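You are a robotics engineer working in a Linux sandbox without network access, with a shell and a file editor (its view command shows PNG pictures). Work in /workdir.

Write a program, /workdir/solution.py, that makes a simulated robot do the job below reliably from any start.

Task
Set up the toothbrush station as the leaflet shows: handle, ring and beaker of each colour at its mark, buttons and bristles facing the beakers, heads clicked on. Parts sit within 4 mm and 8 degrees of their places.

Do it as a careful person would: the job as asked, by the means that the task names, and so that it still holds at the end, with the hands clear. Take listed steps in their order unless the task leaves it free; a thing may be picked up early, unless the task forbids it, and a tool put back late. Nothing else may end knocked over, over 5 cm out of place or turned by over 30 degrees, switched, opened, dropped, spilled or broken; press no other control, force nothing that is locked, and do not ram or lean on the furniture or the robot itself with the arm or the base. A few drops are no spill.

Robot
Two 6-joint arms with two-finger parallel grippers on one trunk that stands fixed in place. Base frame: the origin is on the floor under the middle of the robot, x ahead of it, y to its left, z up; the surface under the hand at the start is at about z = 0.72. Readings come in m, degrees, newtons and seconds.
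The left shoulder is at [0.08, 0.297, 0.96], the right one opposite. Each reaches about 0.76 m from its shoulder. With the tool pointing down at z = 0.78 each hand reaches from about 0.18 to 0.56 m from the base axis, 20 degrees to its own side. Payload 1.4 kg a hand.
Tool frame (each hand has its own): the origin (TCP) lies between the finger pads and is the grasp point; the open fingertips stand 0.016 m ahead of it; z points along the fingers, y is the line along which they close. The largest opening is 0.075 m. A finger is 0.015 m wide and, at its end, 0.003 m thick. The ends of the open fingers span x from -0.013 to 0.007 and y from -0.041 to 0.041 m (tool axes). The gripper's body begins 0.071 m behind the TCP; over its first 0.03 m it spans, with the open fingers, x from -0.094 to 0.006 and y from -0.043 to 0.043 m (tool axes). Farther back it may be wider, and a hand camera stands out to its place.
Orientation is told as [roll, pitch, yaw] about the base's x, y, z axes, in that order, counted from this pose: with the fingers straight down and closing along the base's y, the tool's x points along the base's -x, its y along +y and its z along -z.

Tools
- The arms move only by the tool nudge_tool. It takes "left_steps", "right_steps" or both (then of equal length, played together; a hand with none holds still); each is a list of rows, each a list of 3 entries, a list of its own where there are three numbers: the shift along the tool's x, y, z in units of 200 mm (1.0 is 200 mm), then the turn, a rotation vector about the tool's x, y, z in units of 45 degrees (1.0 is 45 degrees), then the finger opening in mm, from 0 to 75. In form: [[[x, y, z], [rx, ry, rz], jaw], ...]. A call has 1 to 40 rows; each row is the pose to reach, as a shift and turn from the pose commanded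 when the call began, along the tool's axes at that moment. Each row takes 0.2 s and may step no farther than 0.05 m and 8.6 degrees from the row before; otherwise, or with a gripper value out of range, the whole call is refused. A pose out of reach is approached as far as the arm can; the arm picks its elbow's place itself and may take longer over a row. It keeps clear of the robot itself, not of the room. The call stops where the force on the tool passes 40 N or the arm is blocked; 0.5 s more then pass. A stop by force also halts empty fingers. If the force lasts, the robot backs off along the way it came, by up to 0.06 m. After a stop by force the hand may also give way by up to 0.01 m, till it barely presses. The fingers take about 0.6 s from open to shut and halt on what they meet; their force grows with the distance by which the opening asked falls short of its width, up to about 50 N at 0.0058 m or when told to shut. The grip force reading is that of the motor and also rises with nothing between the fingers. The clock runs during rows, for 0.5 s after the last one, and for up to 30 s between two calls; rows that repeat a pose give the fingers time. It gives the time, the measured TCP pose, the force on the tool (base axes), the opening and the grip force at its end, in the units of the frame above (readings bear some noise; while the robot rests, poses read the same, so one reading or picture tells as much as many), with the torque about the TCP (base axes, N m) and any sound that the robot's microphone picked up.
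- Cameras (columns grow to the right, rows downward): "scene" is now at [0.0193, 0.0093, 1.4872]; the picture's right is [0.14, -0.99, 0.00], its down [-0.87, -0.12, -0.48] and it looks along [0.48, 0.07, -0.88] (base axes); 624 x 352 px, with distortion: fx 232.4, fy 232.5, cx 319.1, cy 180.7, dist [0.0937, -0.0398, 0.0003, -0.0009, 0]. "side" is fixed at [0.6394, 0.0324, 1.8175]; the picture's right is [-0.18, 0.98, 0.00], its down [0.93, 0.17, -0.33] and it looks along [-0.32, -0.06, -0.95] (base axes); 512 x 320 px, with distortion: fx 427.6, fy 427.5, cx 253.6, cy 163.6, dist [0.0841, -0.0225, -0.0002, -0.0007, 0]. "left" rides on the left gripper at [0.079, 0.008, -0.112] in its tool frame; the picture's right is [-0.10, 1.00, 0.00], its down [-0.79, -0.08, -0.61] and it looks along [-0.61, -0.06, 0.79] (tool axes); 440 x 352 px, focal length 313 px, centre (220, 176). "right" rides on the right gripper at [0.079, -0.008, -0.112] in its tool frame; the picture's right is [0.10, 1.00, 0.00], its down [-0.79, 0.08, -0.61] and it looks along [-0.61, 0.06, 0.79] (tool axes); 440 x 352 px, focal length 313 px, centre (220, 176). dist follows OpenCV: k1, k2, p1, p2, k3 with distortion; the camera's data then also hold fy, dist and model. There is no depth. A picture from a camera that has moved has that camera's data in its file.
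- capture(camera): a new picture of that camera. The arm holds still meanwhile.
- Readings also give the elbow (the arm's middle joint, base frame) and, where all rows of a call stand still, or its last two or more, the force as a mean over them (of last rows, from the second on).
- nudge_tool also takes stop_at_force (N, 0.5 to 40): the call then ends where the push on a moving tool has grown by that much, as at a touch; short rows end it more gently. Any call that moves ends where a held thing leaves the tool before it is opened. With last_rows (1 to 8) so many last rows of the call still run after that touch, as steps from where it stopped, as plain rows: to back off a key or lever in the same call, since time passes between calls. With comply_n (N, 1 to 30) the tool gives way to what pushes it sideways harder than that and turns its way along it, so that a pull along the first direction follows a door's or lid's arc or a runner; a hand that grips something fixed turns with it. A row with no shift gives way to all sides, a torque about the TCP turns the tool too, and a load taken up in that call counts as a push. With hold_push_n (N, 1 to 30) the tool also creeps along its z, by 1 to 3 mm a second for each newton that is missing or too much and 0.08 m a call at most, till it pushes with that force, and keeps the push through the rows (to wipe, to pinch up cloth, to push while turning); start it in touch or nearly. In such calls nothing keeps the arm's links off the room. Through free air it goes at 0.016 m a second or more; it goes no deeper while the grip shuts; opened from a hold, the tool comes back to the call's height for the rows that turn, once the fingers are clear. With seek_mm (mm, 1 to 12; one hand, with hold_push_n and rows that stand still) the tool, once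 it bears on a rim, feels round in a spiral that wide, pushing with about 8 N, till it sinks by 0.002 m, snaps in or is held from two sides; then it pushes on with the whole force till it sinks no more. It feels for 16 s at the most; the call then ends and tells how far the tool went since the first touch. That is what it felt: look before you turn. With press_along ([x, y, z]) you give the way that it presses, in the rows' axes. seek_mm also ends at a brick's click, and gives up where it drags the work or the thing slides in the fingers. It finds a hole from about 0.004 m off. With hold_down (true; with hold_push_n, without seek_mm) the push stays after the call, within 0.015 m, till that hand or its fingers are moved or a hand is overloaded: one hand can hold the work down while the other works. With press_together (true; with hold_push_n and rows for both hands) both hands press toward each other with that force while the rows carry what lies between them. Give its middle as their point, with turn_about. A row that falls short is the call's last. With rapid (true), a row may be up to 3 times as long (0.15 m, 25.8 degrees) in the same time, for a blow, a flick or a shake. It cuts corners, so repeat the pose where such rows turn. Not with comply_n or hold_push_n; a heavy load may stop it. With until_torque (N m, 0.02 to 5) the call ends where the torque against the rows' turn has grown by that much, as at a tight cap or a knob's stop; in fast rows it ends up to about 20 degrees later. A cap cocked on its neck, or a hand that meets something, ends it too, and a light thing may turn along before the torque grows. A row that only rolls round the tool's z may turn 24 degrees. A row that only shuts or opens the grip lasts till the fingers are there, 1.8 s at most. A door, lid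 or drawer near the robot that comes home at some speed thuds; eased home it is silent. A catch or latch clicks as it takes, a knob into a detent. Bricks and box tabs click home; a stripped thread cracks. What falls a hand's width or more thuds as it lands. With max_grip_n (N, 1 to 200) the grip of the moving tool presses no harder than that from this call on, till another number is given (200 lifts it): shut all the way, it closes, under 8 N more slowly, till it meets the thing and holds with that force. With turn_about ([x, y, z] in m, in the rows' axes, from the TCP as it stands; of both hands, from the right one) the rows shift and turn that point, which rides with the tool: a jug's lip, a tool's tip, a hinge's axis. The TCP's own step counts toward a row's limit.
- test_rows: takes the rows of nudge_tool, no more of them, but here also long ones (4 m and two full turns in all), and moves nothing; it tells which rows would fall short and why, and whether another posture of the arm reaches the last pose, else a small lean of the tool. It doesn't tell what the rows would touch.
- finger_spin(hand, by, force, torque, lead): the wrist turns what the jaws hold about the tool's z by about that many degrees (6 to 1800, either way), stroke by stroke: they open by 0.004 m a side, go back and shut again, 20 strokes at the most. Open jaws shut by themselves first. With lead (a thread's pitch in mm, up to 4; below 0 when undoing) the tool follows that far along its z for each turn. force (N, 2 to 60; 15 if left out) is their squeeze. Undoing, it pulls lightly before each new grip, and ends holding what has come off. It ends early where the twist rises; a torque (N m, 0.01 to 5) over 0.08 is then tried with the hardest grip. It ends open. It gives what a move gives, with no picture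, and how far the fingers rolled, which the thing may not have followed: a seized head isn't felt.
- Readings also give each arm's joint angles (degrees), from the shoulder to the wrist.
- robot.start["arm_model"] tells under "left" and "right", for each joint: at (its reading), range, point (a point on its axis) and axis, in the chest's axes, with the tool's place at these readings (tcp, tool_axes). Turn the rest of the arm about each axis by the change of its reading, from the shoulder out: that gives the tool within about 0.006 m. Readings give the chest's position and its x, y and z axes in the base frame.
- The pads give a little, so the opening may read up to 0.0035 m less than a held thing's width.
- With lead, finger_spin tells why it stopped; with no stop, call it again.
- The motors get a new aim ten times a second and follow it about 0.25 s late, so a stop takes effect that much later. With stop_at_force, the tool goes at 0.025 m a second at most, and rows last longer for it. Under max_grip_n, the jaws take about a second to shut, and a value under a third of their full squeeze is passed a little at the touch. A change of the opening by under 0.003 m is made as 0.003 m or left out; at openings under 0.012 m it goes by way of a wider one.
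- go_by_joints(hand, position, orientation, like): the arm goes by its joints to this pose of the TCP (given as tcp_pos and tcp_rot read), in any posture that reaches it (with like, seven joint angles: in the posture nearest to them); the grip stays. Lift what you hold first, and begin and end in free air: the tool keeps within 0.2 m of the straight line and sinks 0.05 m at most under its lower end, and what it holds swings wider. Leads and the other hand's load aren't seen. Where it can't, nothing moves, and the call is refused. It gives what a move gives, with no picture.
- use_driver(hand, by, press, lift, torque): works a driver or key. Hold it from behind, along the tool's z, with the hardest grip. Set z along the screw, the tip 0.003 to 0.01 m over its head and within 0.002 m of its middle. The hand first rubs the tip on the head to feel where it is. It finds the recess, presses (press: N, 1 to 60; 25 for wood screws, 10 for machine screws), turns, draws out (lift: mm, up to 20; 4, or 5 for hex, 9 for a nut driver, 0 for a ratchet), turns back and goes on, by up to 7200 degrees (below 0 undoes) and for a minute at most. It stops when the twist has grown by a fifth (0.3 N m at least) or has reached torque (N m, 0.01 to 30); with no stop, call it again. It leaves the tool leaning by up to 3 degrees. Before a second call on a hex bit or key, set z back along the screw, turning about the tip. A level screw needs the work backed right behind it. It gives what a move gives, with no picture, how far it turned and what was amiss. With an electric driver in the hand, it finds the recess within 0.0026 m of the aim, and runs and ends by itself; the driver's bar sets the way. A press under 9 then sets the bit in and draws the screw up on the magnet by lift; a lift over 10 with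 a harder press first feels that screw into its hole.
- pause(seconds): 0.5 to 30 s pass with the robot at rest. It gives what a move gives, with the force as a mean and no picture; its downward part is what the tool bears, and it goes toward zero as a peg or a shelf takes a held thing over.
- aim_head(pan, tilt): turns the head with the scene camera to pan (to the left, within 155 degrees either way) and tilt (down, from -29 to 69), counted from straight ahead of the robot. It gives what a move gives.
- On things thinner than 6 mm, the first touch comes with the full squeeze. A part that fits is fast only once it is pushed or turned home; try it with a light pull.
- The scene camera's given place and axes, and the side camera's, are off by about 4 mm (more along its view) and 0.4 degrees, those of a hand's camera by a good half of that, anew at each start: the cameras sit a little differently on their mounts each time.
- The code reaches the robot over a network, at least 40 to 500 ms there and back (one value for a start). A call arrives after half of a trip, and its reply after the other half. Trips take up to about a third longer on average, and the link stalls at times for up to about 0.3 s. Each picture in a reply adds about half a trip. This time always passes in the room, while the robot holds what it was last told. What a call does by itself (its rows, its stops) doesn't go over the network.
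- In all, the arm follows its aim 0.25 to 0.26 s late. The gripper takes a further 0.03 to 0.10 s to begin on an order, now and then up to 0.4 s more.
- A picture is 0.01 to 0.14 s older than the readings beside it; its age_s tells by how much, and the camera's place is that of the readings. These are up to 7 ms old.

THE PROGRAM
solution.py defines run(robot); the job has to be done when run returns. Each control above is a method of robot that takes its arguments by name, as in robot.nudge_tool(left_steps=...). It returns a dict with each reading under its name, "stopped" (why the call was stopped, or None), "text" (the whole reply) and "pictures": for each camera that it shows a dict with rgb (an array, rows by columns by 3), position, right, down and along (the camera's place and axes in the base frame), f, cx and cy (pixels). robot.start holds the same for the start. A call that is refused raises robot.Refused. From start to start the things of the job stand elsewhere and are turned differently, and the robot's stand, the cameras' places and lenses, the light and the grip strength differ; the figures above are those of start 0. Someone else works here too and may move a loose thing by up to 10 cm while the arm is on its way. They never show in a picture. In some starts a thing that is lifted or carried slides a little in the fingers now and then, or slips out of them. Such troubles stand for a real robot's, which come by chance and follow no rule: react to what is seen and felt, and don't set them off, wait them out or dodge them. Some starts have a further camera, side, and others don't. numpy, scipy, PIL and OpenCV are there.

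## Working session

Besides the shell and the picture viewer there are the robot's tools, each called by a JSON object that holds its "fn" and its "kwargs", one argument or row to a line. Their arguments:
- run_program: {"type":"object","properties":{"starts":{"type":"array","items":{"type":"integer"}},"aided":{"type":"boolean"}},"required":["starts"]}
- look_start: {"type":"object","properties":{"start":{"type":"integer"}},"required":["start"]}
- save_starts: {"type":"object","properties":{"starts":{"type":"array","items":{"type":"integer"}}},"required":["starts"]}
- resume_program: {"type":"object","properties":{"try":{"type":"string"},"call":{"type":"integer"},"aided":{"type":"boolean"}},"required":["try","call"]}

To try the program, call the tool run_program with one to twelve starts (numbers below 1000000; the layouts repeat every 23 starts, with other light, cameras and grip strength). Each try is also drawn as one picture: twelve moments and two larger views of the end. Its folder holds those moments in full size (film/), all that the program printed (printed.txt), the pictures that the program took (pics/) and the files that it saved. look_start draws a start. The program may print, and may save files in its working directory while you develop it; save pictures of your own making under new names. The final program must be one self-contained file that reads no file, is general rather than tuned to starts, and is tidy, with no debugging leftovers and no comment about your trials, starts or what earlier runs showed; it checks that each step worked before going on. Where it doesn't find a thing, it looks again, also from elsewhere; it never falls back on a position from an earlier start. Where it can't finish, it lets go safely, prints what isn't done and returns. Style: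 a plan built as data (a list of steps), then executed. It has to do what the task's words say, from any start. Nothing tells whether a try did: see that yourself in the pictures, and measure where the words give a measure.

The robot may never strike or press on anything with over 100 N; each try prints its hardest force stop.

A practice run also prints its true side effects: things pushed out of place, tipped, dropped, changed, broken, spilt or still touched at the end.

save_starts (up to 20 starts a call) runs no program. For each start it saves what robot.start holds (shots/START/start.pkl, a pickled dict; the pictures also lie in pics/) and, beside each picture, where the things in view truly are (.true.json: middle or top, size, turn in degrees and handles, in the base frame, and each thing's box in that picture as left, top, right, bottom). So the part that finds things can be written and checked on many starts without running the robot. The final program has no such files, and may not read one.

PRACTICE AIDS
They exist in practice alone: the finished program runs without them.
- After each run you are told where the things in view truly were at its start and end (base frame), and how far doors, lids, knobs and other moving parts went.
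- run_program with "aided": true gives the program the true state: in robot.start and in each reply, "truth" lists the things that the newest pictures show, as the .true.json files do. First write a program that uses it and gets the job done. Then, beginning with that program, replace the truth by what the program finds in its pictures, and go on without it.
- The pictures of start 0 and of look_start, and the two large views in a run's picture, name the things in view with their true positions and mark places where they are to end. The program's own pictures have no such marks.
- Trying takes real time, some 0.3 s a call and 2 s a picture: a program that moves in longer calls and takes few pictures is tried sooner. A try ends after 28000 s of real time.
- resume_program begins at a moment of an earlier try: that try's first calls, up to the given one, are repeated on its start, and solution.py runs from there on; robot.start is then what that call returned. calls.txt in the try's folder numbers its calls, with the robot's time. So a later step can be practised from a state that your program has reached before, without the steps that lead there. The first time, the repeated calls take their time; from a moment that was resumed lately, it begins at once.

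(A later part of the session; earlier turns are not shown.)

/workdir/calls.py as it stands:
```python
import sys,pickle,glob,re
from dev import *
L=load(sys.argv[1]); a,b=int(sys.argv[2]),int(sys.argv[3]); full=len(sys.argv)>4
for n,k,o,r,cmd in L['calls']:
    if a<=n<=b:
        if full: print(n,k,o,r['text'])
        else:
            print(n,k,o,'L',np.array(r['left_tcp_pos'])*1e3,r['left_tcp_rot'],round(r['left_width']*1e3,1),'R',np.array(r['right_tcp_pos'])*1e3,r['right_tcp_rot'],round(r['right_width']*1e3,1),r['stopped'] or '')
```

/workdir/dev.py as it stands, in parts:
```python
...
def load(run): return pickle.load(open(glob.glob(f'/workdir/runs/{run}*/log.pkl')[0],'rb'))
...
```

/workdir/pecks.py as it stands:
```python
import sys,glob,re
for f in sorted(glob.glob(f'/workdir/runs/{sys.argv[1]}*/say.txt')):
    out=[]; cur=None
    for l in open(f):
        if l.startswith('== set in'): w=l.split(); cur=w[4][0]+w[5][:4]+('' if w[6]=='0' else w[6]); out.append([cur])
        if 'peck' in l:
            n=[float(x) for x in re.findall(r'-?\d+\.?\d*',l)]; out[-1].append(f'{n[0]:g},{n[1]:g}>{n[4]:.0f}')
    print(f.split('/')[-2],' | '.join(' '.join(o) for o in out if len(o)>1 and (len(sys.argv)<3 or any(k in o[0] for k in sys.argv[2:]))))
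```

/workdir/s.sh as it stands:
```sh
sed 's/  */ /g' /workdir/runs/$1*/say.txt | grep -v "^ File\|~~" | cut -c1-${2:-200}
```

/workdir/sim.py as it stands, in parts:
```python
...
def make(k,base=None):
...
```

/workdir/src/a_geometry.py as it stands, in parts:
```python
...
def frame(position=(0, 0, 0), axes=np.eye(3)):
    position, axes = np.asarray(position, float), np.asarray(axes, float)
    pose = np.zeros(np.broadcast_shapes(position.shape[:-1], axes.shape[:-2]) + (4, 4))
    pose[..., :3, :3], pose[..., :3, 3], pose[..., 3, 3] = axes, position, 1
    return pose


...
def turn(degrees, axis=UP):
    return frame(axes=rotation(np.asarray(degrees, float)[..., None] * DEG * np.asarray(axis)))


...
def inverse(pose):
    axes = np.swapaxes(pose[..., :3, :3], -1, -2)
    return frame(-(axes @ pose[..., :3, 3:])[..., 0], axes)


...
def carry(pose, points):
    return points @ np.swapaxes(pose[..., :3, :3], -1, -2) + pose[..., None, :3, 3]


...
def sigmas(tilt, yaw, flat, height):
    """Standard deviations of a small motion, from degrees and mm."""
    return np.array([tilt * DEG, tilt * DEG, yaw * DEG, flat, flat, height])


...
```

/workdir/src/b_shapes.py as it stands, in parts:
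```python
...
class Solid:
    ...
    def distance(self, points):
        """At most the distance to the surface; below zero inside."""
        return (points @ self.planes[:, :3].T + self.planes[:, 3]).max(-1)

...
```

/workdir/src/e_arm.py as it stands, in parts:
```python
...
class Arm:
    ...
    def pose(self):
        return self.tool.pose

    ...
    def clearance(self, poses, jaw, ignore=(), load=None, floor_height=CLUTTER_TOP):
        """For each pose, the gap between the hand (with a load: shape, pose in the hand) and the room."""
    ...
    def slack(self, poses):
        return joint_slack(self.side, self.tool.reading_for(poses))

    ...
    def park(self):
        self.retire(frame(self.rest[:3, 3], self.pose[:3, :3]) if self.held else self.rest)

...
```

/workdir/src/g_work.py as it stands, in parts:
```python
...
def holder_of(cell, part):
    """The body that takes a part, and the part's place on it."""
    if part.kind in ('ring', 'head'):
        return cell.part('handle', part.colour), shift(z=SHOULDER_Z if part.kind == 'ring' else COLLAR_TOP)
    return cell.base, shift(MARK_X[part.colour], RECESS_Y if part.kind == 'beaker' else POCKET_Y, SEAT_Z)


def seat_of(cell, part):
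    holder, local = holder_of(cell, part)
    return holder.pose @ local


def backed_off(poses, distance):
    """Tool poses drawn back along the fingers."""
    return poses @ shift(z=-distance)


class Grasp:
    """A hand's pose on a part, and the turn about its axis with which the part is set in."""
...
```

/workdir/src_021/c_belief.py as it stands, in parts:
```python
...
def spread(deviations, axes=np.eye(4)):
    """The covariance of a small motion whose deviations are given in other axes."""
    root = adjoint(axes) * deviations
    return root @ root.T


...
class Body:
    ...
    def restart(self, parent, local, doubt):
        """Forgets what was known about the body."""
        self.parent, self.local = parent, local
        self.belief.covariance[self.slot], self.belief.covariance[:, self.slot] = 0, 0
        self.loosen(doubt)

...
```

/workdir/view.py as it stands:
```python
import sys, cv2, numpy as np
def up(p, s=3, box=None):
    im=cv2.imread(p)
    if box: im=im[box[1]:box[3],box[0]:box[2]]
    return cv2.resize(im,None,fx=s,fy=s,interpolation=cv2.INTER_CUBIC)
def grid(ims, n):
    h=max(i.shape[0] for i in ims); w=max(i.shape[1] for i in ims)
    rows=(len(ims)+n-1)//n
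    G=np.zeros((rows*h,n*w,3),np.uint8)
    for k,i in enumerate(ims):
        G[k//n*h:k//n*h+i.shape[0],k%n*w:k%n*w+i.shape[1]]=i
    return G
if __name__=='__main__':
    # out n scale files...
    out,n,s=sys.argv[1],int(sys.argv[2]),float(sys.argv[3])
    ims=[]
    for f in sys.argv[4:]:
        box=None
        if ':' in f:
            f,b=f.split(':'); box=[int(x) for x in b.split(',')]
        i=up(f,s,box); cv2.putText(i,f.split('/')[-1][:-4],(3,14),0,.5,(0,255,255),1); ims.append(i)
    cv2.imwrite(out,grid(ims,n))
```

```bash
cd /workdir; cat > t27.py <<'E'
from sim import *
k=1
c,R=make(k); arm=c.arms[1]
for a in c.arms: a.park()
c.base.local=frame((400,c.y0,720))@turn(-90)
for part in c.parts:
    if part.kind in('handle','ring','head','dispenser'):
        part.restart(holder_of(c,part)[0],holder_of(c,part)[1],spread(sigmas(1,1,1,1))); part.placed=True
p=c.part('timer','sand'); print(p.pose[:3,3],c.hx,c.y0)
for b in c.parts:
    if b.kind=='beaker': print(b.name,b.pose[:3,3])
for h in (72,):
  for tilt in(40,50,56,62,68,74,80):
    yaws=np.arange(-90,91,10.); T=frame(p.pose[:3,3])@np.array([Grasp(p,h,tilt,y).local for y in yaws])
    s=np.minimum(arm.slack(T),arm.slack(backed_off(T,45))); g=np.minimum(*[arm.clearance(x,43,(p,),floor_height=-np.inf) for x in(T,backed_off(T,45))])
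    in_hand=carry(inverse(Grasp(p,h,tilt,0).local),p.shape.cloud)
    print(h,tilt,'inhand',round(min(s_.distance(in_hand).min() for s_ in arm.palm.shape.solids),1),' '.join(f'{int(y)}:{a:.0f}/{b:.0f}' for y,a,b in zip(yaws,s,g) if a>0))
    T=seat_of(c,p)@np.array([Grasp(p,h,tilt,y+90).local for y in yaws])
    s=arm.slack(T); g=arm.clearance(T,31,(p,),floor_height=-np.inf)
    print('      seat',' '.join(f'{int(y)}:{a:.0f}/{b:.0f}' for y,a,b in zip(yaws,s,g) if a>0))
E
python3 t27.py; sh s.sh 023_start30 200 | sed -n '/== set in the sand timer 0/,/== set in the blue beaker 0/p'
```

```text
[ 479. -310.  725.] 465.0 0
blue beaker [ 390. -371.  725.]
pink beaker [ 287. -268.  725.]
green beaker [ 382. -262.  725.]
yellow beaker [ 295. -378.  725.]
72 40 inhand 58.7 -90:11/6 -80:23/-3 -70:35/13 -60:37/28 -50:40/19 -40:45/16 -30:47/15 -20:44/14 -10:42/19 0:41/21 10:42/19 20:45/16 30:49/15 40:44/14 50:39/19 60:36/28 70:33/28 80:20/28 90:8/28
      seat -60:1/-17 -50:18/-17 -40:31/-17 -30:36/-17 -20:39/-17 -10:43/-17 0:48/-16 10:54/-17 20:61/-17 30:64/-17 40:64/-17 50:65/-17 60:59/-17 70:52/-17 80:46/-17 90:41/-17
72 50 inhand 58.3 -90:2/4 -80:16/-13 -70:25/8 -60:27/26 -50:30/17 -40:36/11 -30:37/8 -20:32/-3 -10:30/-3 0:29/12 10:30/-2 20:34/-4 30:39/6 40:35/11 50:29/17 60:26/26 70:25/25 80:12/25
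      seat -50:11/-17 -40:25/-17 -30:26/-16 -20:29/-16 -10:34/-12 0:41/-8 10:48/-12 20:55/-16 30:53/-16 40:53/-17 50:54/-16 60:54/-17 70:46/-17 80:38/-17 90:32/-19
72 56 inhand 58.2 -80:10/-10 -70:19/8 -60:20/21 -50:24/17 -40:31/12 -30:32/8 -20:27/-4 -10:23/-4 0:23/7 10:24/-2 20:28/-5 30:34/1 40:29/12 50:23/17 60:20/24 70:19/20 80:6/20
      seat -50:4/-16 -40:19/-16 -30:20/-14 -20:23/-11 -10:29/-5 0:36/-1 10:45/-5 20:50/-11 30:48/-14 40:47/-16 50:49/-16 60:51/-17 70:42/-16 80:33/-27 90:26/-31
72 62 inhand 58.4 -80:3/-12 -70:13/-3 -60:14/14 -50:18/14 -40:25/9 -30:27/8 -20:22/-8 -10:18/-6 0:17/3 10:19/-12 20:23/-4 30:29/-1 40:23/9 50:17/14 60:13/14 70:13/14
      seat -40:13/-9 -30:14/-8 -20:17/-6 -10:23/-2 0:32/2 10:42/-2 20:44/-6 30:41/-7 40:40/-9 50:41/-12 60:46/-14 70:38/-15 80:29/-26 90:21/-32
72 68 inhand 58.6 -70:7/-15 -60:8/-3 -50:12/-3 -40:20/-3 -30:24/-3 -20:18/-10 -10:14/-7 0:12/-3 10:15/-10 20:19/-3 30:26/-6 40:18/-3 50:10/-3 60:7/-3 70:7/-3
      seat -40:8/-7 -30:7/-7 -20:11/-5 -10:19/0 0:28/2 10:38/0 20:31/-4 30:28/-7 40:27/-8 50:29/-7 60:33/-10 70:35/-12 80:25/-21 90:16/-31
72 74 inhand 59.1 -70:1/-20 -60:1/-20 -50:6/-20 -40:15/-20 -30:13/-20 -20:2/-20 20:5/-20 30:16/-20 40:13/-20 50:4/-20 60:1/-20
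      seat -40:2/-15 -30:1/-15 -20:6/-15 -10:14/-15 0:25/-15 10:25/-15 20:18/-15 30:15/-15 40:14/-15 50:16/-15 60:20/-15 70:27/-15 80:21/-18 90:11/-25
72 80 inhand 59.7 -50:1/-36 -40:9/-36 40:8/-36
      seat -20:1/-31 -10:11/-31 0:19/-31 10:11/-31 20:5/-31 30:2/-31 40:1/-31 50:3/-31 60:7/-31 70:13/-31 80:18/-31 90:7/-31
== set in the sand timer 0 1454s
 grasp 72 62 129.17568787514867 -30.0
 #568 v168 R: sand timer n21 0.81 x2 d1.8
 #571 v169 R: 
 miss [-1.2 -0.1 0.1] width 25.0 25.3
 #575 v170 R: sand timer n50 0.67 x5/n49 0.61 x6 d14.0
 vantage -64.0 300.0 12.0 0.0
 #577 v171 L: base n426 0.88 x1 d0.8; blue handle MISS n61 0.08 x0/n60 0.08 x0 d0.0; pink handle n50 0.92 x0 d0.1; green handle n75 0.12 x5/n73 0.84 x8 d0.7; yellow handle MISS n31 0.32 x2/n37 0.65 x4
 #579 v172 R: base n109 0.88 x4 d1.6; blue handle n124 0.77 x12 d0.1; pink handle n113 0.93 x1 d0.4; green handle n126 0.95 x2 d0.8; yellow handle MISS n66 0.53 x1/n81 0.46 x2 d0.8; sand timer n102 0.
 #582 v173 R: blue handle n74 0.86 x1 d0.9; pink handle n142 0.94 x2 d0.6; green handle n152 0.98 x10 d1.3; sand timer n99 0.90 x1 d0.1
 #584 v174 L: base n410 0.84 x0 d0.2; blue handle n85 0.96 x17/n86 0.91 x2 d0.4; pink handle n52 0.73 x0 d0.2; green handle n38 0.82 x0 d0.2; yellow handle n26 0.50 x5/n25 0.92 x3 d0.1; sand timer n29
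 above [ 0.4 2.7 28.6] rot [ 4.8 1.4 -29.7]
 peck [0. 0.] -> [ 1.7 -4.1 16.9] [-2.4 -1.2 1.3]
 push 2 [ 1.1 -2.1 0. ] [ 0.1 -0.7 -29.5] [-2.3 -0.8 1.9]
 #592 v175 L: base n404 0.86 x1 d0.4; blue handle n85 0.95 x0 d0.2; pink handle n50 0.92 x1 d0.2; green handle n61 0.66 x0/n61 0.67 x0 d0.4; yellow handle n19 0.89 x0 d0.2; sand timer n21 0.76 x1 d1.7
 left [-1.2 -1.1 -0.2] rot [ 0. -0.5 -29.7]
== set in the blue beaker 0 1526s
```

View /workdir/start0/pics/000_side.png

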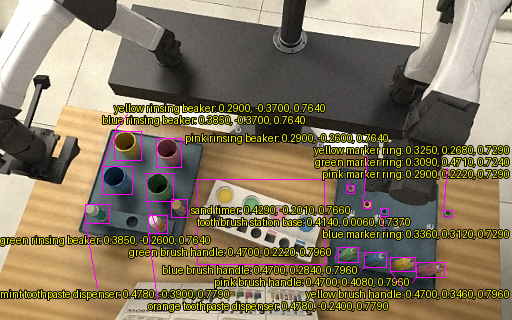

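```bash
cd /workdir; sh s.sh 023_start38 200 | sed -n '/== set in the sand timer 0/,/== set in the sand timer 2/p'; python3 calls.py 023_start38 484 492; python3 - <<'E'
import pickle
L=pickle.load(open('/workdir/layouts.pkl','rb'))
for k in (15,17,0,14):
    print(k,[(n[:12],t['centre'],t['foot_top_z']) for n,t in L[k].items() if 'timer' in n or 'dispenser' in n])
E
```

```text
== set in the sand timer 0 1299s
 grasp 72 62 138.86467817221245 -50.000000000000014
 #481 v144 R: sand timer n61 0.82 x3 d2.3
 #484 v145 R: sand timer n77 0.79 x2 d1.1
 miss [-1.3 -1.4 -0.9] width 24.8 25.3
 #488 v146 R: sand timer n99 0.76 x5 d3.2
 vantage -64.0 300.0 20.0 18.0
 #490 v147 L: base n383 0.93 x2 d1.3; blue handle n112 0.84 x0 d0.1; pink handle n57 0.91 x0 d0.2; green handle n28 0.96 x1 d0.3; yellow handle n25 0.60 x0/n25 0.64 x0 d0.4
 #491 SOUND ['heard: thud, thud, thud, thud']
! set in the sand timer the right hand fell short of its goal #492
== set in the sand timer 1 1342s
 vantage -64.0 400.0 28.0 -18.0
 #494 v148 L: base MISS n387 0.27 x1/n391 0.27 x0 d1.5; blue handle n46 0.26 x3/n48 0.83 x8 d0.3; pink handle MISS n38 0.00 x0/n40 0.15 x2 d0.6; yellow handle MISS n24 0.54 x0/n24 0.54 x0 d0.5
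! set in the sand timer the right hand fell short of its goal #495
== set in the sand timer 2 1352s
485 nudge_tool {} L [420.1  -8.  851. ] [0.1, -47.4, -66.6] 75.1 R [ 604.7 -362.4  797.4] [1.9, -61.0, 47.3] 43.5 
486 nudge_tool {'max_grip_n': 30} L [420.1  -8.  851. ] [0.1, -47.4, -66.6] 75.1 R [ 603.8 -361.7  797.1] [2.6, -61.2, 46.8] 24.8 
487 nudge_tool {} L [420.2  -8.  851. ] [0.1, -47.4, -66.6] 75.1 R [ 598.  -362.8  811. ] [3.0, -59.3, 46.3] 24.8 
489 nudge_tool {} L [466.9  91.8 855.4] [4.3, -48.8, -52.0] 75.1 R [ 597.7 -362.9  811. ] [3.2, -59.2, 46.1] 24.8 
491 nudge_tool {} L [467.4 107.  848.4] [5.9, -46.1, -50.8] 74.8 R [453.6 -66.7 921.6] [-6.5, -63.1, -3.0] 25.2 
492 nudge_tool {} L [479.7 106.5 856.4] [8.4, -48.7, -52.1] 74.5 R [477.1 -67.6 915.3] [9.8, -72.7, -24.0] 25.2 
15 [('mint toothpa', [0.57, -0.442, 0.779], [0.725, 0.833]), ('sand timer', [0.605, -0.356, 0.767], [0.726, 0.808]), ('orange tooth', [0.574, -0.292, 0.779], [0.725, 0.833])]
17 [('mint toothpa', [0.628, -0.44, 0.779], [0.725, 0.833]), ('sand timer', [0.661, -0.353, 0.767], [0.726, 0.808]), ('orange tooth', [0.628, -0.29, 0.779], [0.725, 0.833])]
0 [('mint toothpa', [0.478, -0.39, 0.779], [0.725, 0.833]), ('sand timer', [0.429, -0.201, 0.766], [0.725, 0.807]), ('orange tooth', [0.478, -0.24, 0.779], [0.725, 0.833])]
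14 [('mint toothpa', [0.478, -0.34, 0.779], [0.725, 0.833]), ('sand timer', [0.437, -0.152, 0.766], [0.725, 0.807]), ('orange tooth', [0.478, -0.19, 0.779], [0.725, 0.833])]
```

```bash
cd /workdir; rm -f v/a.png; python3 dev.py 023_start38 2 2 144 145 146 148; python3 - <<'E'
from dev import *
L=load('023_start38')
for n,k,o,r,cmd in L['calls']:
    if 484<=n<=495: print(n,r['right_contact_force'],r['right_torque'],r['right_finger_force'],np.array(r['right_tcp_pos'])*1e3)
E
```

```text
485 [-2.1, 1.2, -0.6] [0.04, -0.02, -0.02] 0.0 [ 604.7 -362.4  797.4]
486 [1.0, -0.5, 1.5] [-0.06, 0.07, -0.04] 26.8 [ 603.8 -361.7  797.1]
487 [1.7, -0.2, -4.9] [-0.02, -0.22, 0.09] 27.0 [ 598.  -362.8  811. ]
489 [0.8, -0.9, -5.1] [-0.06, -0.18, 0.09] 26.1 [ 597.7 -362.9  811. ]
491 [-2.3, -2.4, 6.8] [-0.25, -0.08, 0.23] 27.3 [453.6 -66.7 921.6]
492 [-6.3, -8.8, 16.9] [-0.32, 0.02, 0.24] 26.8 [477.1 -67.6 915.3]
493 [-3.6, -3.8, 11.9] [-0.3, -0.03, 0.06] 26.7 [474.1 -59.2 899.3]
495 [2.6, -0.1, 5.5] [-0.17, -0.29, 0.11] 27.7 [434.4 -28.  813.7]
```

View /workdir/v/a.png

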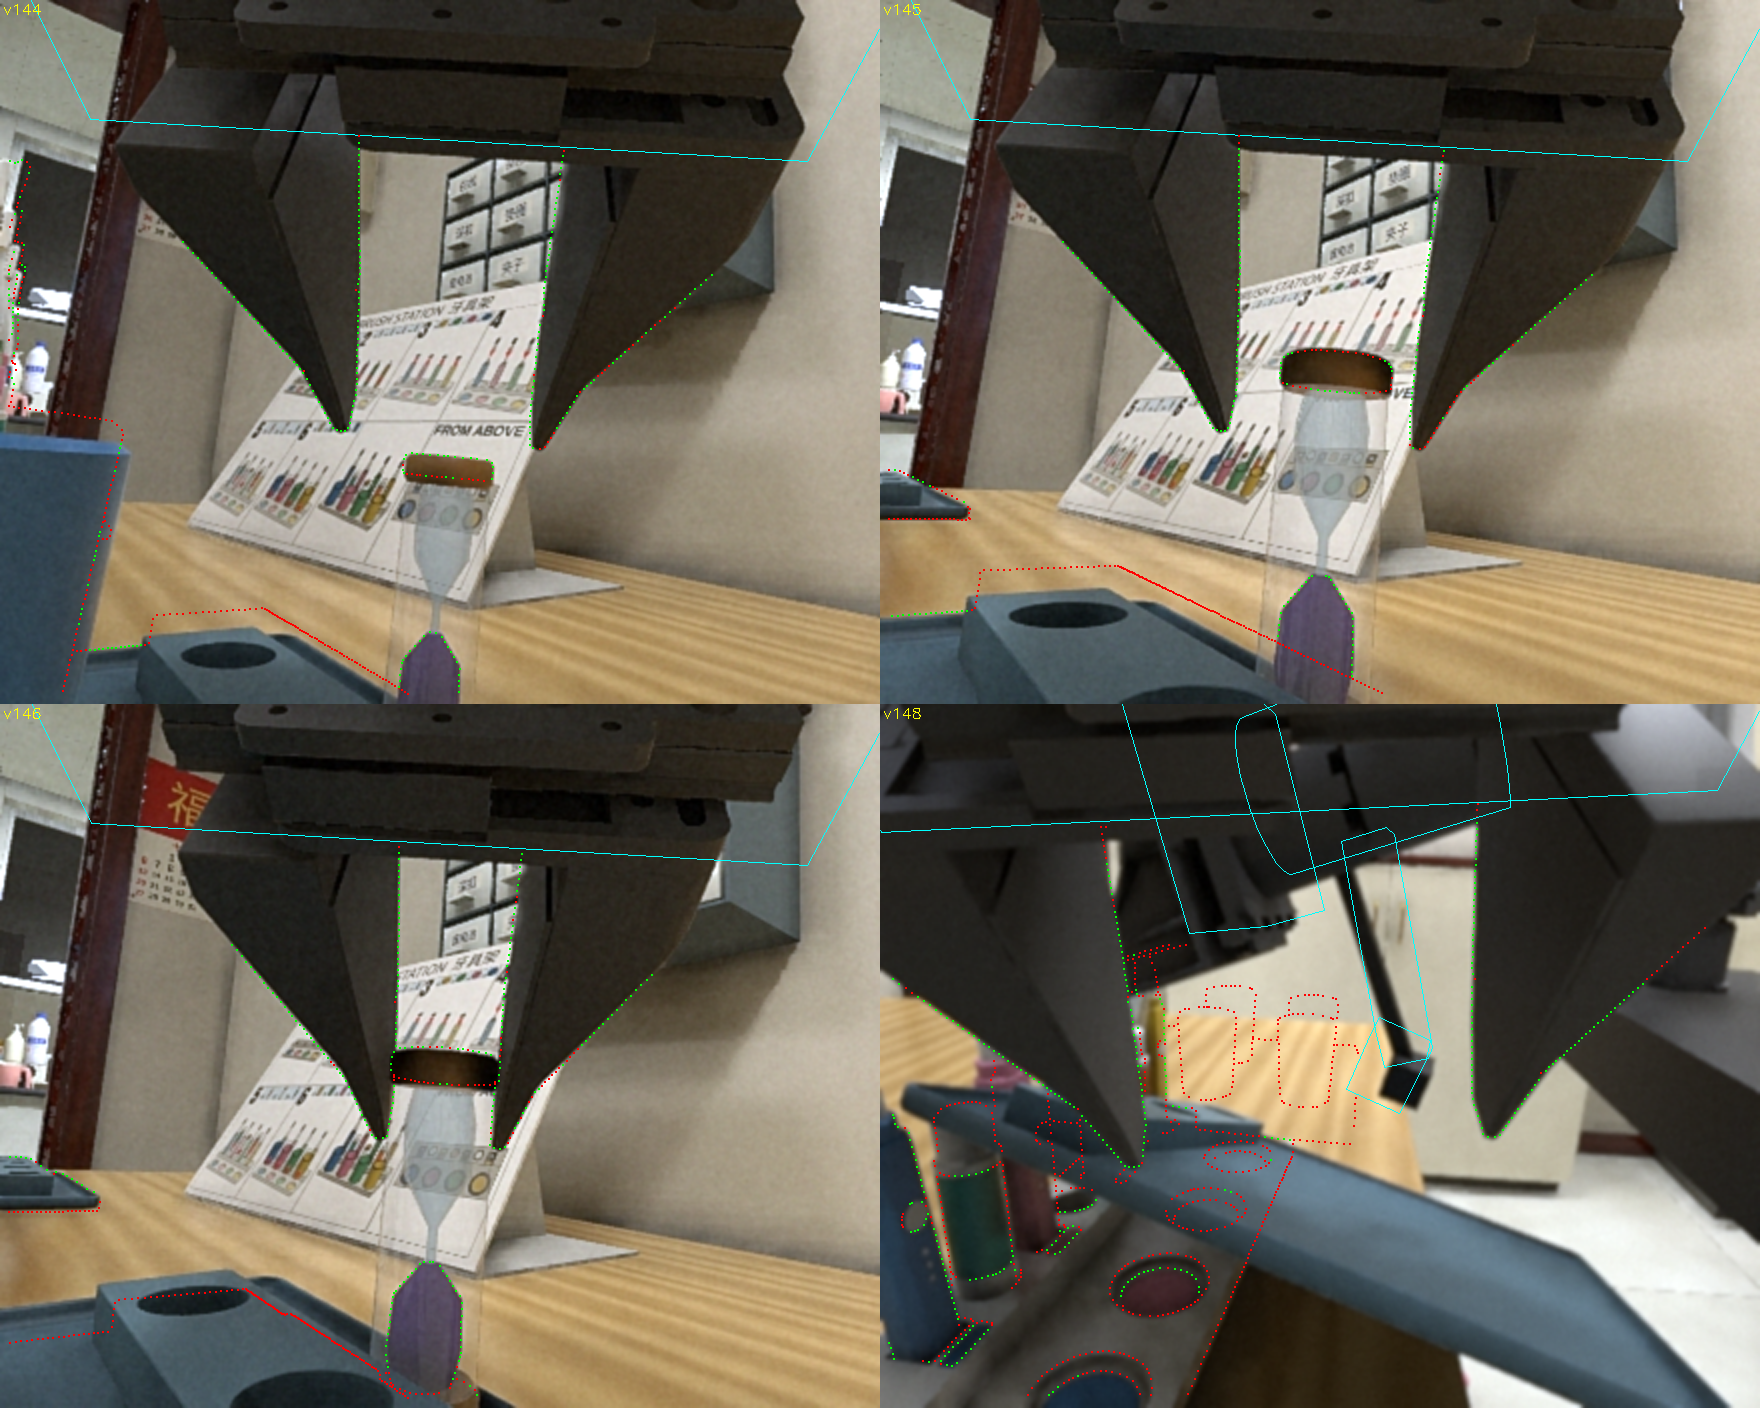

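```bash
cd /workdir; sh s.sh 023_start33 260 | sed -n '/== set in the pink head 0/,/== set in the pink head 1/p'; python3 pecks.py 023 head
```

```text
== set in the pink head 0 625s
 grasp 13 36 110.0 0.0
 #288 v93 L: base MISS n158 0.51 x1/n95 0.73 x3 d10.3; pink head n98 0.90 x2 d0.5
 #291 v94 L: base MISS n112 0.58 x1/n72 0.82 x7 d16.6; pink head n125 0.91 x3 d1.3
 miss [-0.1 -0.4 -0.9] width 12.7 13.4
 #294 v95 L: base MISS n112 0.40 x0/n93 0.88 x10 d25.5; pink head n104 0.77 x6 d1.4
 vantage 104.0 300.0 12.0 0.0
 #296 v96 R: base n136 0.99 x4 d1.8; blue handle MISS n25 0.08 x0/n25 0.08 x0 d0.0; pink handle n31 0.65 x2/n33 0.73 x1 d0.4; green handle n23 0.91 x0 d0.1
 #298 v97 L: base n128 0.98 x0 d0.1; blue handle n83 0.95 x4 d0.8; pink handle n88 0.94 x1 d0.2; green handle n89 0.89 x1 d0.3; pink head n101 0.74 x1 d0.4
 #301 v98 L: blue handle n75 0.85 x1 d0.8; pink handle n75 0.83 x2 d0.5; green handle MISS n47 0.40 x1/n45 0.62 x6 d1.2; pink head n100 0.70 x0/n89 0.62 x20 d18.6
 #303 v99 R: base n143 1.00 x1 d0.5; blue handle MISS n27 0.22 x1/n27 0.22 x0 d0.0; pink handle n32 0.84 x5 d0.6; green handle n21 0.90 x0 d0.2
 above [ 1.1 -0.3 20.2] rot [-0.2 -0.1 -0.1]
 peck [0. 0.] -> [ 1.9 2.8 15.8] [0. 0.5 1.6]
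 above [-0.2 -0.9 19.6] rot [-0.3 0.1 0.2]
 peck [ 0. -1.3] -> [ 2.6 2.1 16.1] [0. 0.8 0.3]
 above [-1.3 1.1 18.4] rot [-0.1 0.2 0. ]
 peck [0. 1.3] -> [ 1.4 4.4 16.1] [-0.4 0.4 0.6]
 above [ 2.2 -0.5 22.4] rot [-0. -0.1 -0. ]
 peck [1.3 0. ] -> [ 2.9 4.7 16.4] [1.5 0.6 2.3]
 #315 v100 R: base n145 0.99 x1 d0.3; blue handle MISS n29 0.21 x2/n29 0.21 x0 d0.0; pink handle n30 0.73 x3 d0.5; green handle n23 0.83 x1 d0.3
 above [-2.2 0. 19.7] rot [-0. -0.2 -0.1]
 peck [-1.3 0. ] -> [ 1.4 3.7 16. ] [0.3 0.7 4.1]
 above [ 0.4 -2.7 21. ] rot [ 0. 0. -0.2]
 peck [ 0. -2.6] -> [ 2.4 1. 16.6] [-2.1 1. 0.9]
 above [ 1.4 -1.5 20.4] rot [-0.2 0.1 0. ]
 peck [ 1.3 -1.5] -> [ 2.7 2.3 16.3] [ 1.2 -0.2 1. ]
 above [-0.3 -0.7 22.5] rot [ 0. -0. 0.]
 peck [-1.3 -1.5] -> [ 1.6 3.4 16.5] [ 0.9 -0.5 2.8]
 #328 v101 R: base n144 1.00 x1 d0.2; blue handle MISS n28 0.21 x1/n29 0.21 x0 d0.1; pink handle MISS n31 0.55 x2/n31 0.71 x0 d0.3; green handle n23 0.91 x0 d0.1
 above [ 1.9 1.5 20.7] rot [-0.1 -0.3 0. ]
 peck [1.3 1.5] -> [ 3.8 4.3 16.3] [-1. -0.2 2.1]
 above [-1.4 1.4 21.1] rot [-0.1 0. 0.1]
 peck [-1.3 1.5] -> [ 0.2 6.7 16.4] [ 1.7 -0.9 2. ]
 above [-0.7 3.2 20.9] rot [ 0. -0. 0.1]
 peck [0. 2.6] -> [ 1.6 6.7 16.5] [-1.1 1.3 1. ]
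! set in the pink head the pink head does not go in #337
== set in the pink head 1 756s
023_start24 ghead 0,0>19 0,-1.3>13 | yhead 0,0>17 0,-1.3>16 0,1.3>12
023_start25 bhead 0,0>18 0,-1.3>18 0,1.3>13 | phead 0,0>18 0,-1.3>18 0,1.3>17 1.3,0>17 -1.3,0>17 0,-2.6>17 1.3,-1.5>17 -1.3,-1.5>17 1.3,1.5>17 -1.3,1.5>17 0,2.6>17 | phead1 0,0>18 0,-1.3>18 0,1.3>18 1.3,0>17 -1.3,0>17 0,-2.6>17 1.3,-1.5>17 -1.3,-1.5>17 1.3,1.5>17 -1.3,1.5>17 0,2.6>17 | phead2 0,0>18 0,-1.3>18 0,1.3>17 1.3,0>18 -1.3,0>17 0,-2.6>17 1.3,-1.5>17 -1.3,-1.5>17 1.3,1.5>17 -1.3,1.5>17 0,2.6>17 | phead3 0,0>18 0,-1.3>18 0,1.3>18 1.3,0>18 -1.3,0>16 0,-2.6>18 1.3,-1.5>18 -1.3,-1.5>18 1.3,1.5>18 -1.3,1.5>18 0,2.6>18 | phead4 0,0>39 0,-1.3>37 0,1.3>38 1.3,0>39 -1.3,0>38 0,-2.6>37 1.3,-1.5>39 -1.3,-1.5>39 1.3,1.5>37 -1.3,1.5>37 0,2.6>38 | ghead 0,0>9 | ghead1 0,0>10 | ghead2 0,0>11 | ghead3 0,0>11 | ghead4 0,0>12 | ghead5 0,0>9 | yhead 0,0>9 | yhead1 0,0>8 | yhead2 0,0>7 | yhead3 0,0>10 | yhead4 0,0>5 | yhead5 0,0>9
023_start26 phead 0,0>15 0,-1.3>15 0,1.3>15 1.3,0>15 -1.3,0>15 0,-2.6>16 1.3,-1.5>15 -1.3,-1.5>15 1.3,1.5>15 -1.3,1.5>15 0,2.6>15 | phead1 0,0>15 0,-1.3>15 0,1.3>15 1.3,0>15 -1.3,0>15 0,-2.6>15 1.3,-1.5>15 -1.3,-1.5>15 1.3,1.5>15 -1.3,1.5>15 0,2.6>15 | phead2 0,0>15 0,-1.3>15 0,1.3>15 1.3,0>16 -1.3,0>15 0,-2.6>16 1.3,-1.5>15 -1.3,-1.5>15 1.3,1.5>15 -1.3,1.5>15 0,2.6>15 | phead3 0,0>16 0,-1.3>16 0,1.3>15 1.3,0>16 -1.3,0>15 0,-2.6>15 1.3,-1.5>15 -1.3,-1.5>15 1.3,1.5>15 -1.3,1.5>11 | ghead 0,0>16 0,-1.3>16 0,1.3>16 1.3,0>16 -1.3,0>16 0,-2.6>16 1.3,-1.5>16 -1.3,-1.5>16 1.3,1.5>16 -1.3,1.5>16 0,2.6>16 | ghead1 0,0>16 0,-1.3>16 0,1.3>16 1.3,0>16 -1.3,0>16 0,-2.6>16 1.3,-1.5>16 -1.3,-1.5>16 1.3,1.5>16 -1.3,1.5>15 0,2.6>16 | ghead2 0,0>16 0,-1.3>16 0,1.3>16 1.3,0>16 -1.3,0>16 0,-2.6>16 1.3,-1.5>16 -1.3,-1.5>16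 1.3,1.5>16 -1.3,1.5>16 0,2.6>16 | ghead3 0,0>16 0,-1.3>15 0,1.3>16 1.3,0>16 -1.3,0>16 0,-2.6>16 1.3,-1.5>16 -1.3,-1.5>15 1.3,1.5>15 -1.3,1.5>16 0,2.6>15 | ghead4 0,0>15 0,-1.3>15 0,1.3>15 1.3,0>16 -1.3,0>16 0,-2.6>15 1.3,-1.5>15 -1.3,-1.5>16 1.3,1.5>16 -1.3,1.5>16 0,2.6>15 | ghead5 0,0>15 0,-1.3>15 0,1.3>15 1.3,0>15 -1.3,0>15 0,-2.6>15 1.3,-1.5>15 -1.3,-1.5>15 1.3,1.5>15 -1.3,1.5>15 0,2.6>16 | yhead 0,0>13
023_start29 
023_start30 bhead 0,0>12 | phead 0,0>12 | ghead 0,0>18 0,-1.3>18 0,1.3>18 1.3,0>18 -1.3,0>13 | yhead 0,0>12
023_start33 bhead 0,0>12 | phead 0,0>16 0,-1.3>16 0,1.3>16 1.3,0>16 -1.3,0>16 0,-2.6>17 1.3,-1.5>16 -1.3,-1.5>16 1.3,1.5>16 -1.3,1.5>16 0,2.6>16 | phead1 0,0>16 0,-1.3>16 0,1.3>16 1.3,0>16 -1.3,0>16 0,-2.6>16 1.3,-1.5>16 -1.3,-1.5>16 1.3,1.5>17 -1.3,1.5>16 0,2.6>17 | phead2 0,0>16 0,-1.3>16 0,1.3>16 1.3,0>16 -1.3,0>16 0,-2.6>16 1.3,-1.5>16 -1.3,-1.5>16 1.3,1.5>16 -1.3,1.5>16 0,2.6>16 | phead3 0,0>16 0,-1.3>17 0,1.3>16 1.3,0>16 -1.3,0>16 0,-2.6>16 1.3,-1.5>16 -1.3,-1.5>16 1.3,1.5>16 -1.3,1.5>16 0,2.6>16 | phead4 0,0>16 0,-1.3>16 0,1.3>16 1.3,0>16 -1.3,0>16 0,-2.6>16 1.3,-1.5>16 -1.3,-1.5>16 1.3,1.5>16 -1.3,1.5>16 0,2.6>16 | phead5 0,0>16 0,-1.3>16 0,1.3>16 1.3,0>16 -1.3,0>16 0,-2.6>16 1.3,-1.5>16 -1.3,-1.5>16 1.3,1.5>16 -1.3,1.5>16 0,2.6>16 | ghead 0,0>12 | yhead 0,0>17 0,-1.3>16 0,1.3>16 1.3,0>16 -1.3,0>16 0,-2.6>16 1.3,-1.5>16 -1.3,-1.5>16 1.3,1.5>16 -1.3,1.5>11
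023_start35 bhead 0,0>13 | phead 0,0>17 0,-1.3>17 0,1.3>13 | ghead 0,0>17 0,-1.3>16 0,1.3>17 1.3,0>17 -1.3,0>17 0,-2.6>17 1.3,-1.5>17 -1.3,-1.5>17 1.3,1.5>16 -1.3,1.5>12 | yhead 0,0>17 0,-1.3>17 0,1.3>17 1.3,0>16 -1.3,0>17 0,-2.6>16 1.3,-1.5>16 -1.3,-1.5>16 1.3,1.5>13
023_start37 bhead 0,0>12 | phead 0,0>30 0,-1.3>30 0,1.3>33 1.3,0>31 -1.3,0>33 0,-2.6>30 1.3,-1.5>33 -1.3,-1.5>31 1.3,1.5>31 -1.3,1.5>31 0,2.6>32 | phead2 0,0>13 | yhead2 0,0>12
023_start38 bhead 0,0>13 | phead 0,0>12 | ghead 0,0>16 0,-1.3>16 0,1.3>12 | yhead 0,0>13
023_start40 bhead 0,0>18 0,-1.3>18 0,1.3>18 1.3,0>18 -1.3,0>12 | phead 0,0>13 | ghead 0,0>12 | yhead 0,0>17 0,-1.3>17 0,1.3>11
023_start42 
023_start45 bhead 0,0>12 | phead 0,0>12 | ghead 0,0>13 | yhead 0,0>11
```

```bash
cd /workdir; rm -f v/a.png; python3 dev.py 023_start33 3 4 "97:pink head:70:90" "98:pink head:70:90" "99:pink head:70:90" "100:pink head:70:90" "102:pink head:70:90" "105:pink head:70:90"
```

```text
(no output)
```

View /workdir/v/a.png

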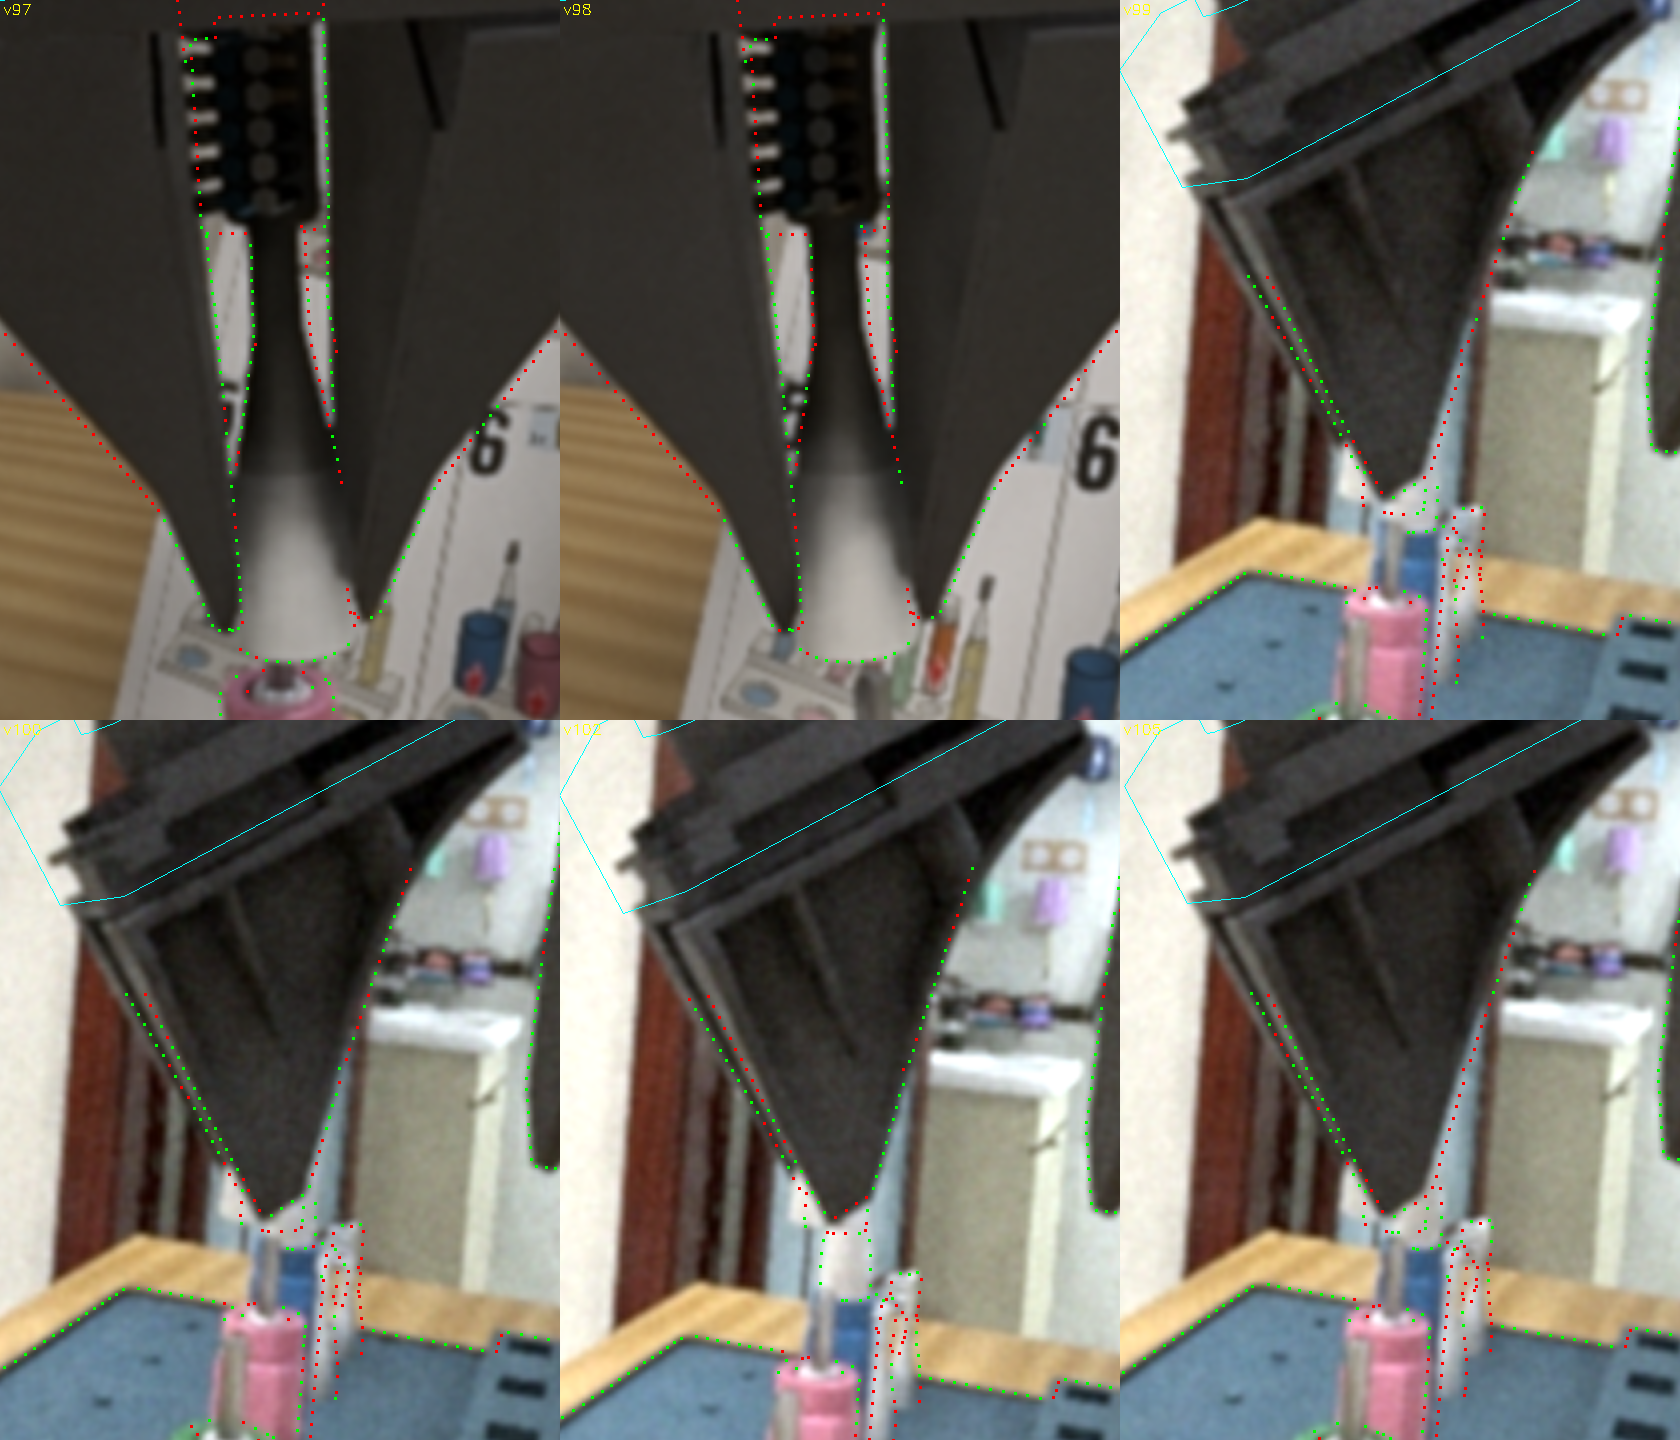

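```bash
cd /workdir; rm -f v/a.png; python3 dev.py 023_start33 2 2 93 94 95 96; sh s.sh 023_start33 200 | grep "found.*head\|found.*ring"; sh s.sh 023_start26 200 | grep "found.*head"; sh s.sh 023_start25 200 | grep "found.*head"
```

```text
 found blue head [424.4 388.8 724.6] -90 
 found pink head [424.2 326.8 724.5] -90 
 found green head [424.7 450.9 724.2] -90 
 found yellow head [425.5 514. 722.7] -91 
 found blue ring [327.4 458.9 723.5] -87 err [-0.6 4.9 -1.5]
 found pink ring [296.6 361.4 723.8] -84 err [-0.4 4.4 -1.2]
 found green ring [312.3 526.2 723.6] -89 err [-0.7 5.2 -1.4]
 found yellow ring [382. 435.9 723.8] -88 err [ 0. 4.9 -1.2]
 found blue head [532.1 330.1 724.5] -91 
 found pink head [532.7 392.4 724.3] -91 
 found green head [531.6 268.1 724.3] -91 
 found yellow head [533.5 455.1 724.1] -88 
 found blue head [372.8 232.1 724.3] -91 
 found pink head [371.2 170.3 724.3] -89 
 found green head [373.7 355.4 724.5] -90 
 found yellow head [373.2 293.1 724.3] -92 
```

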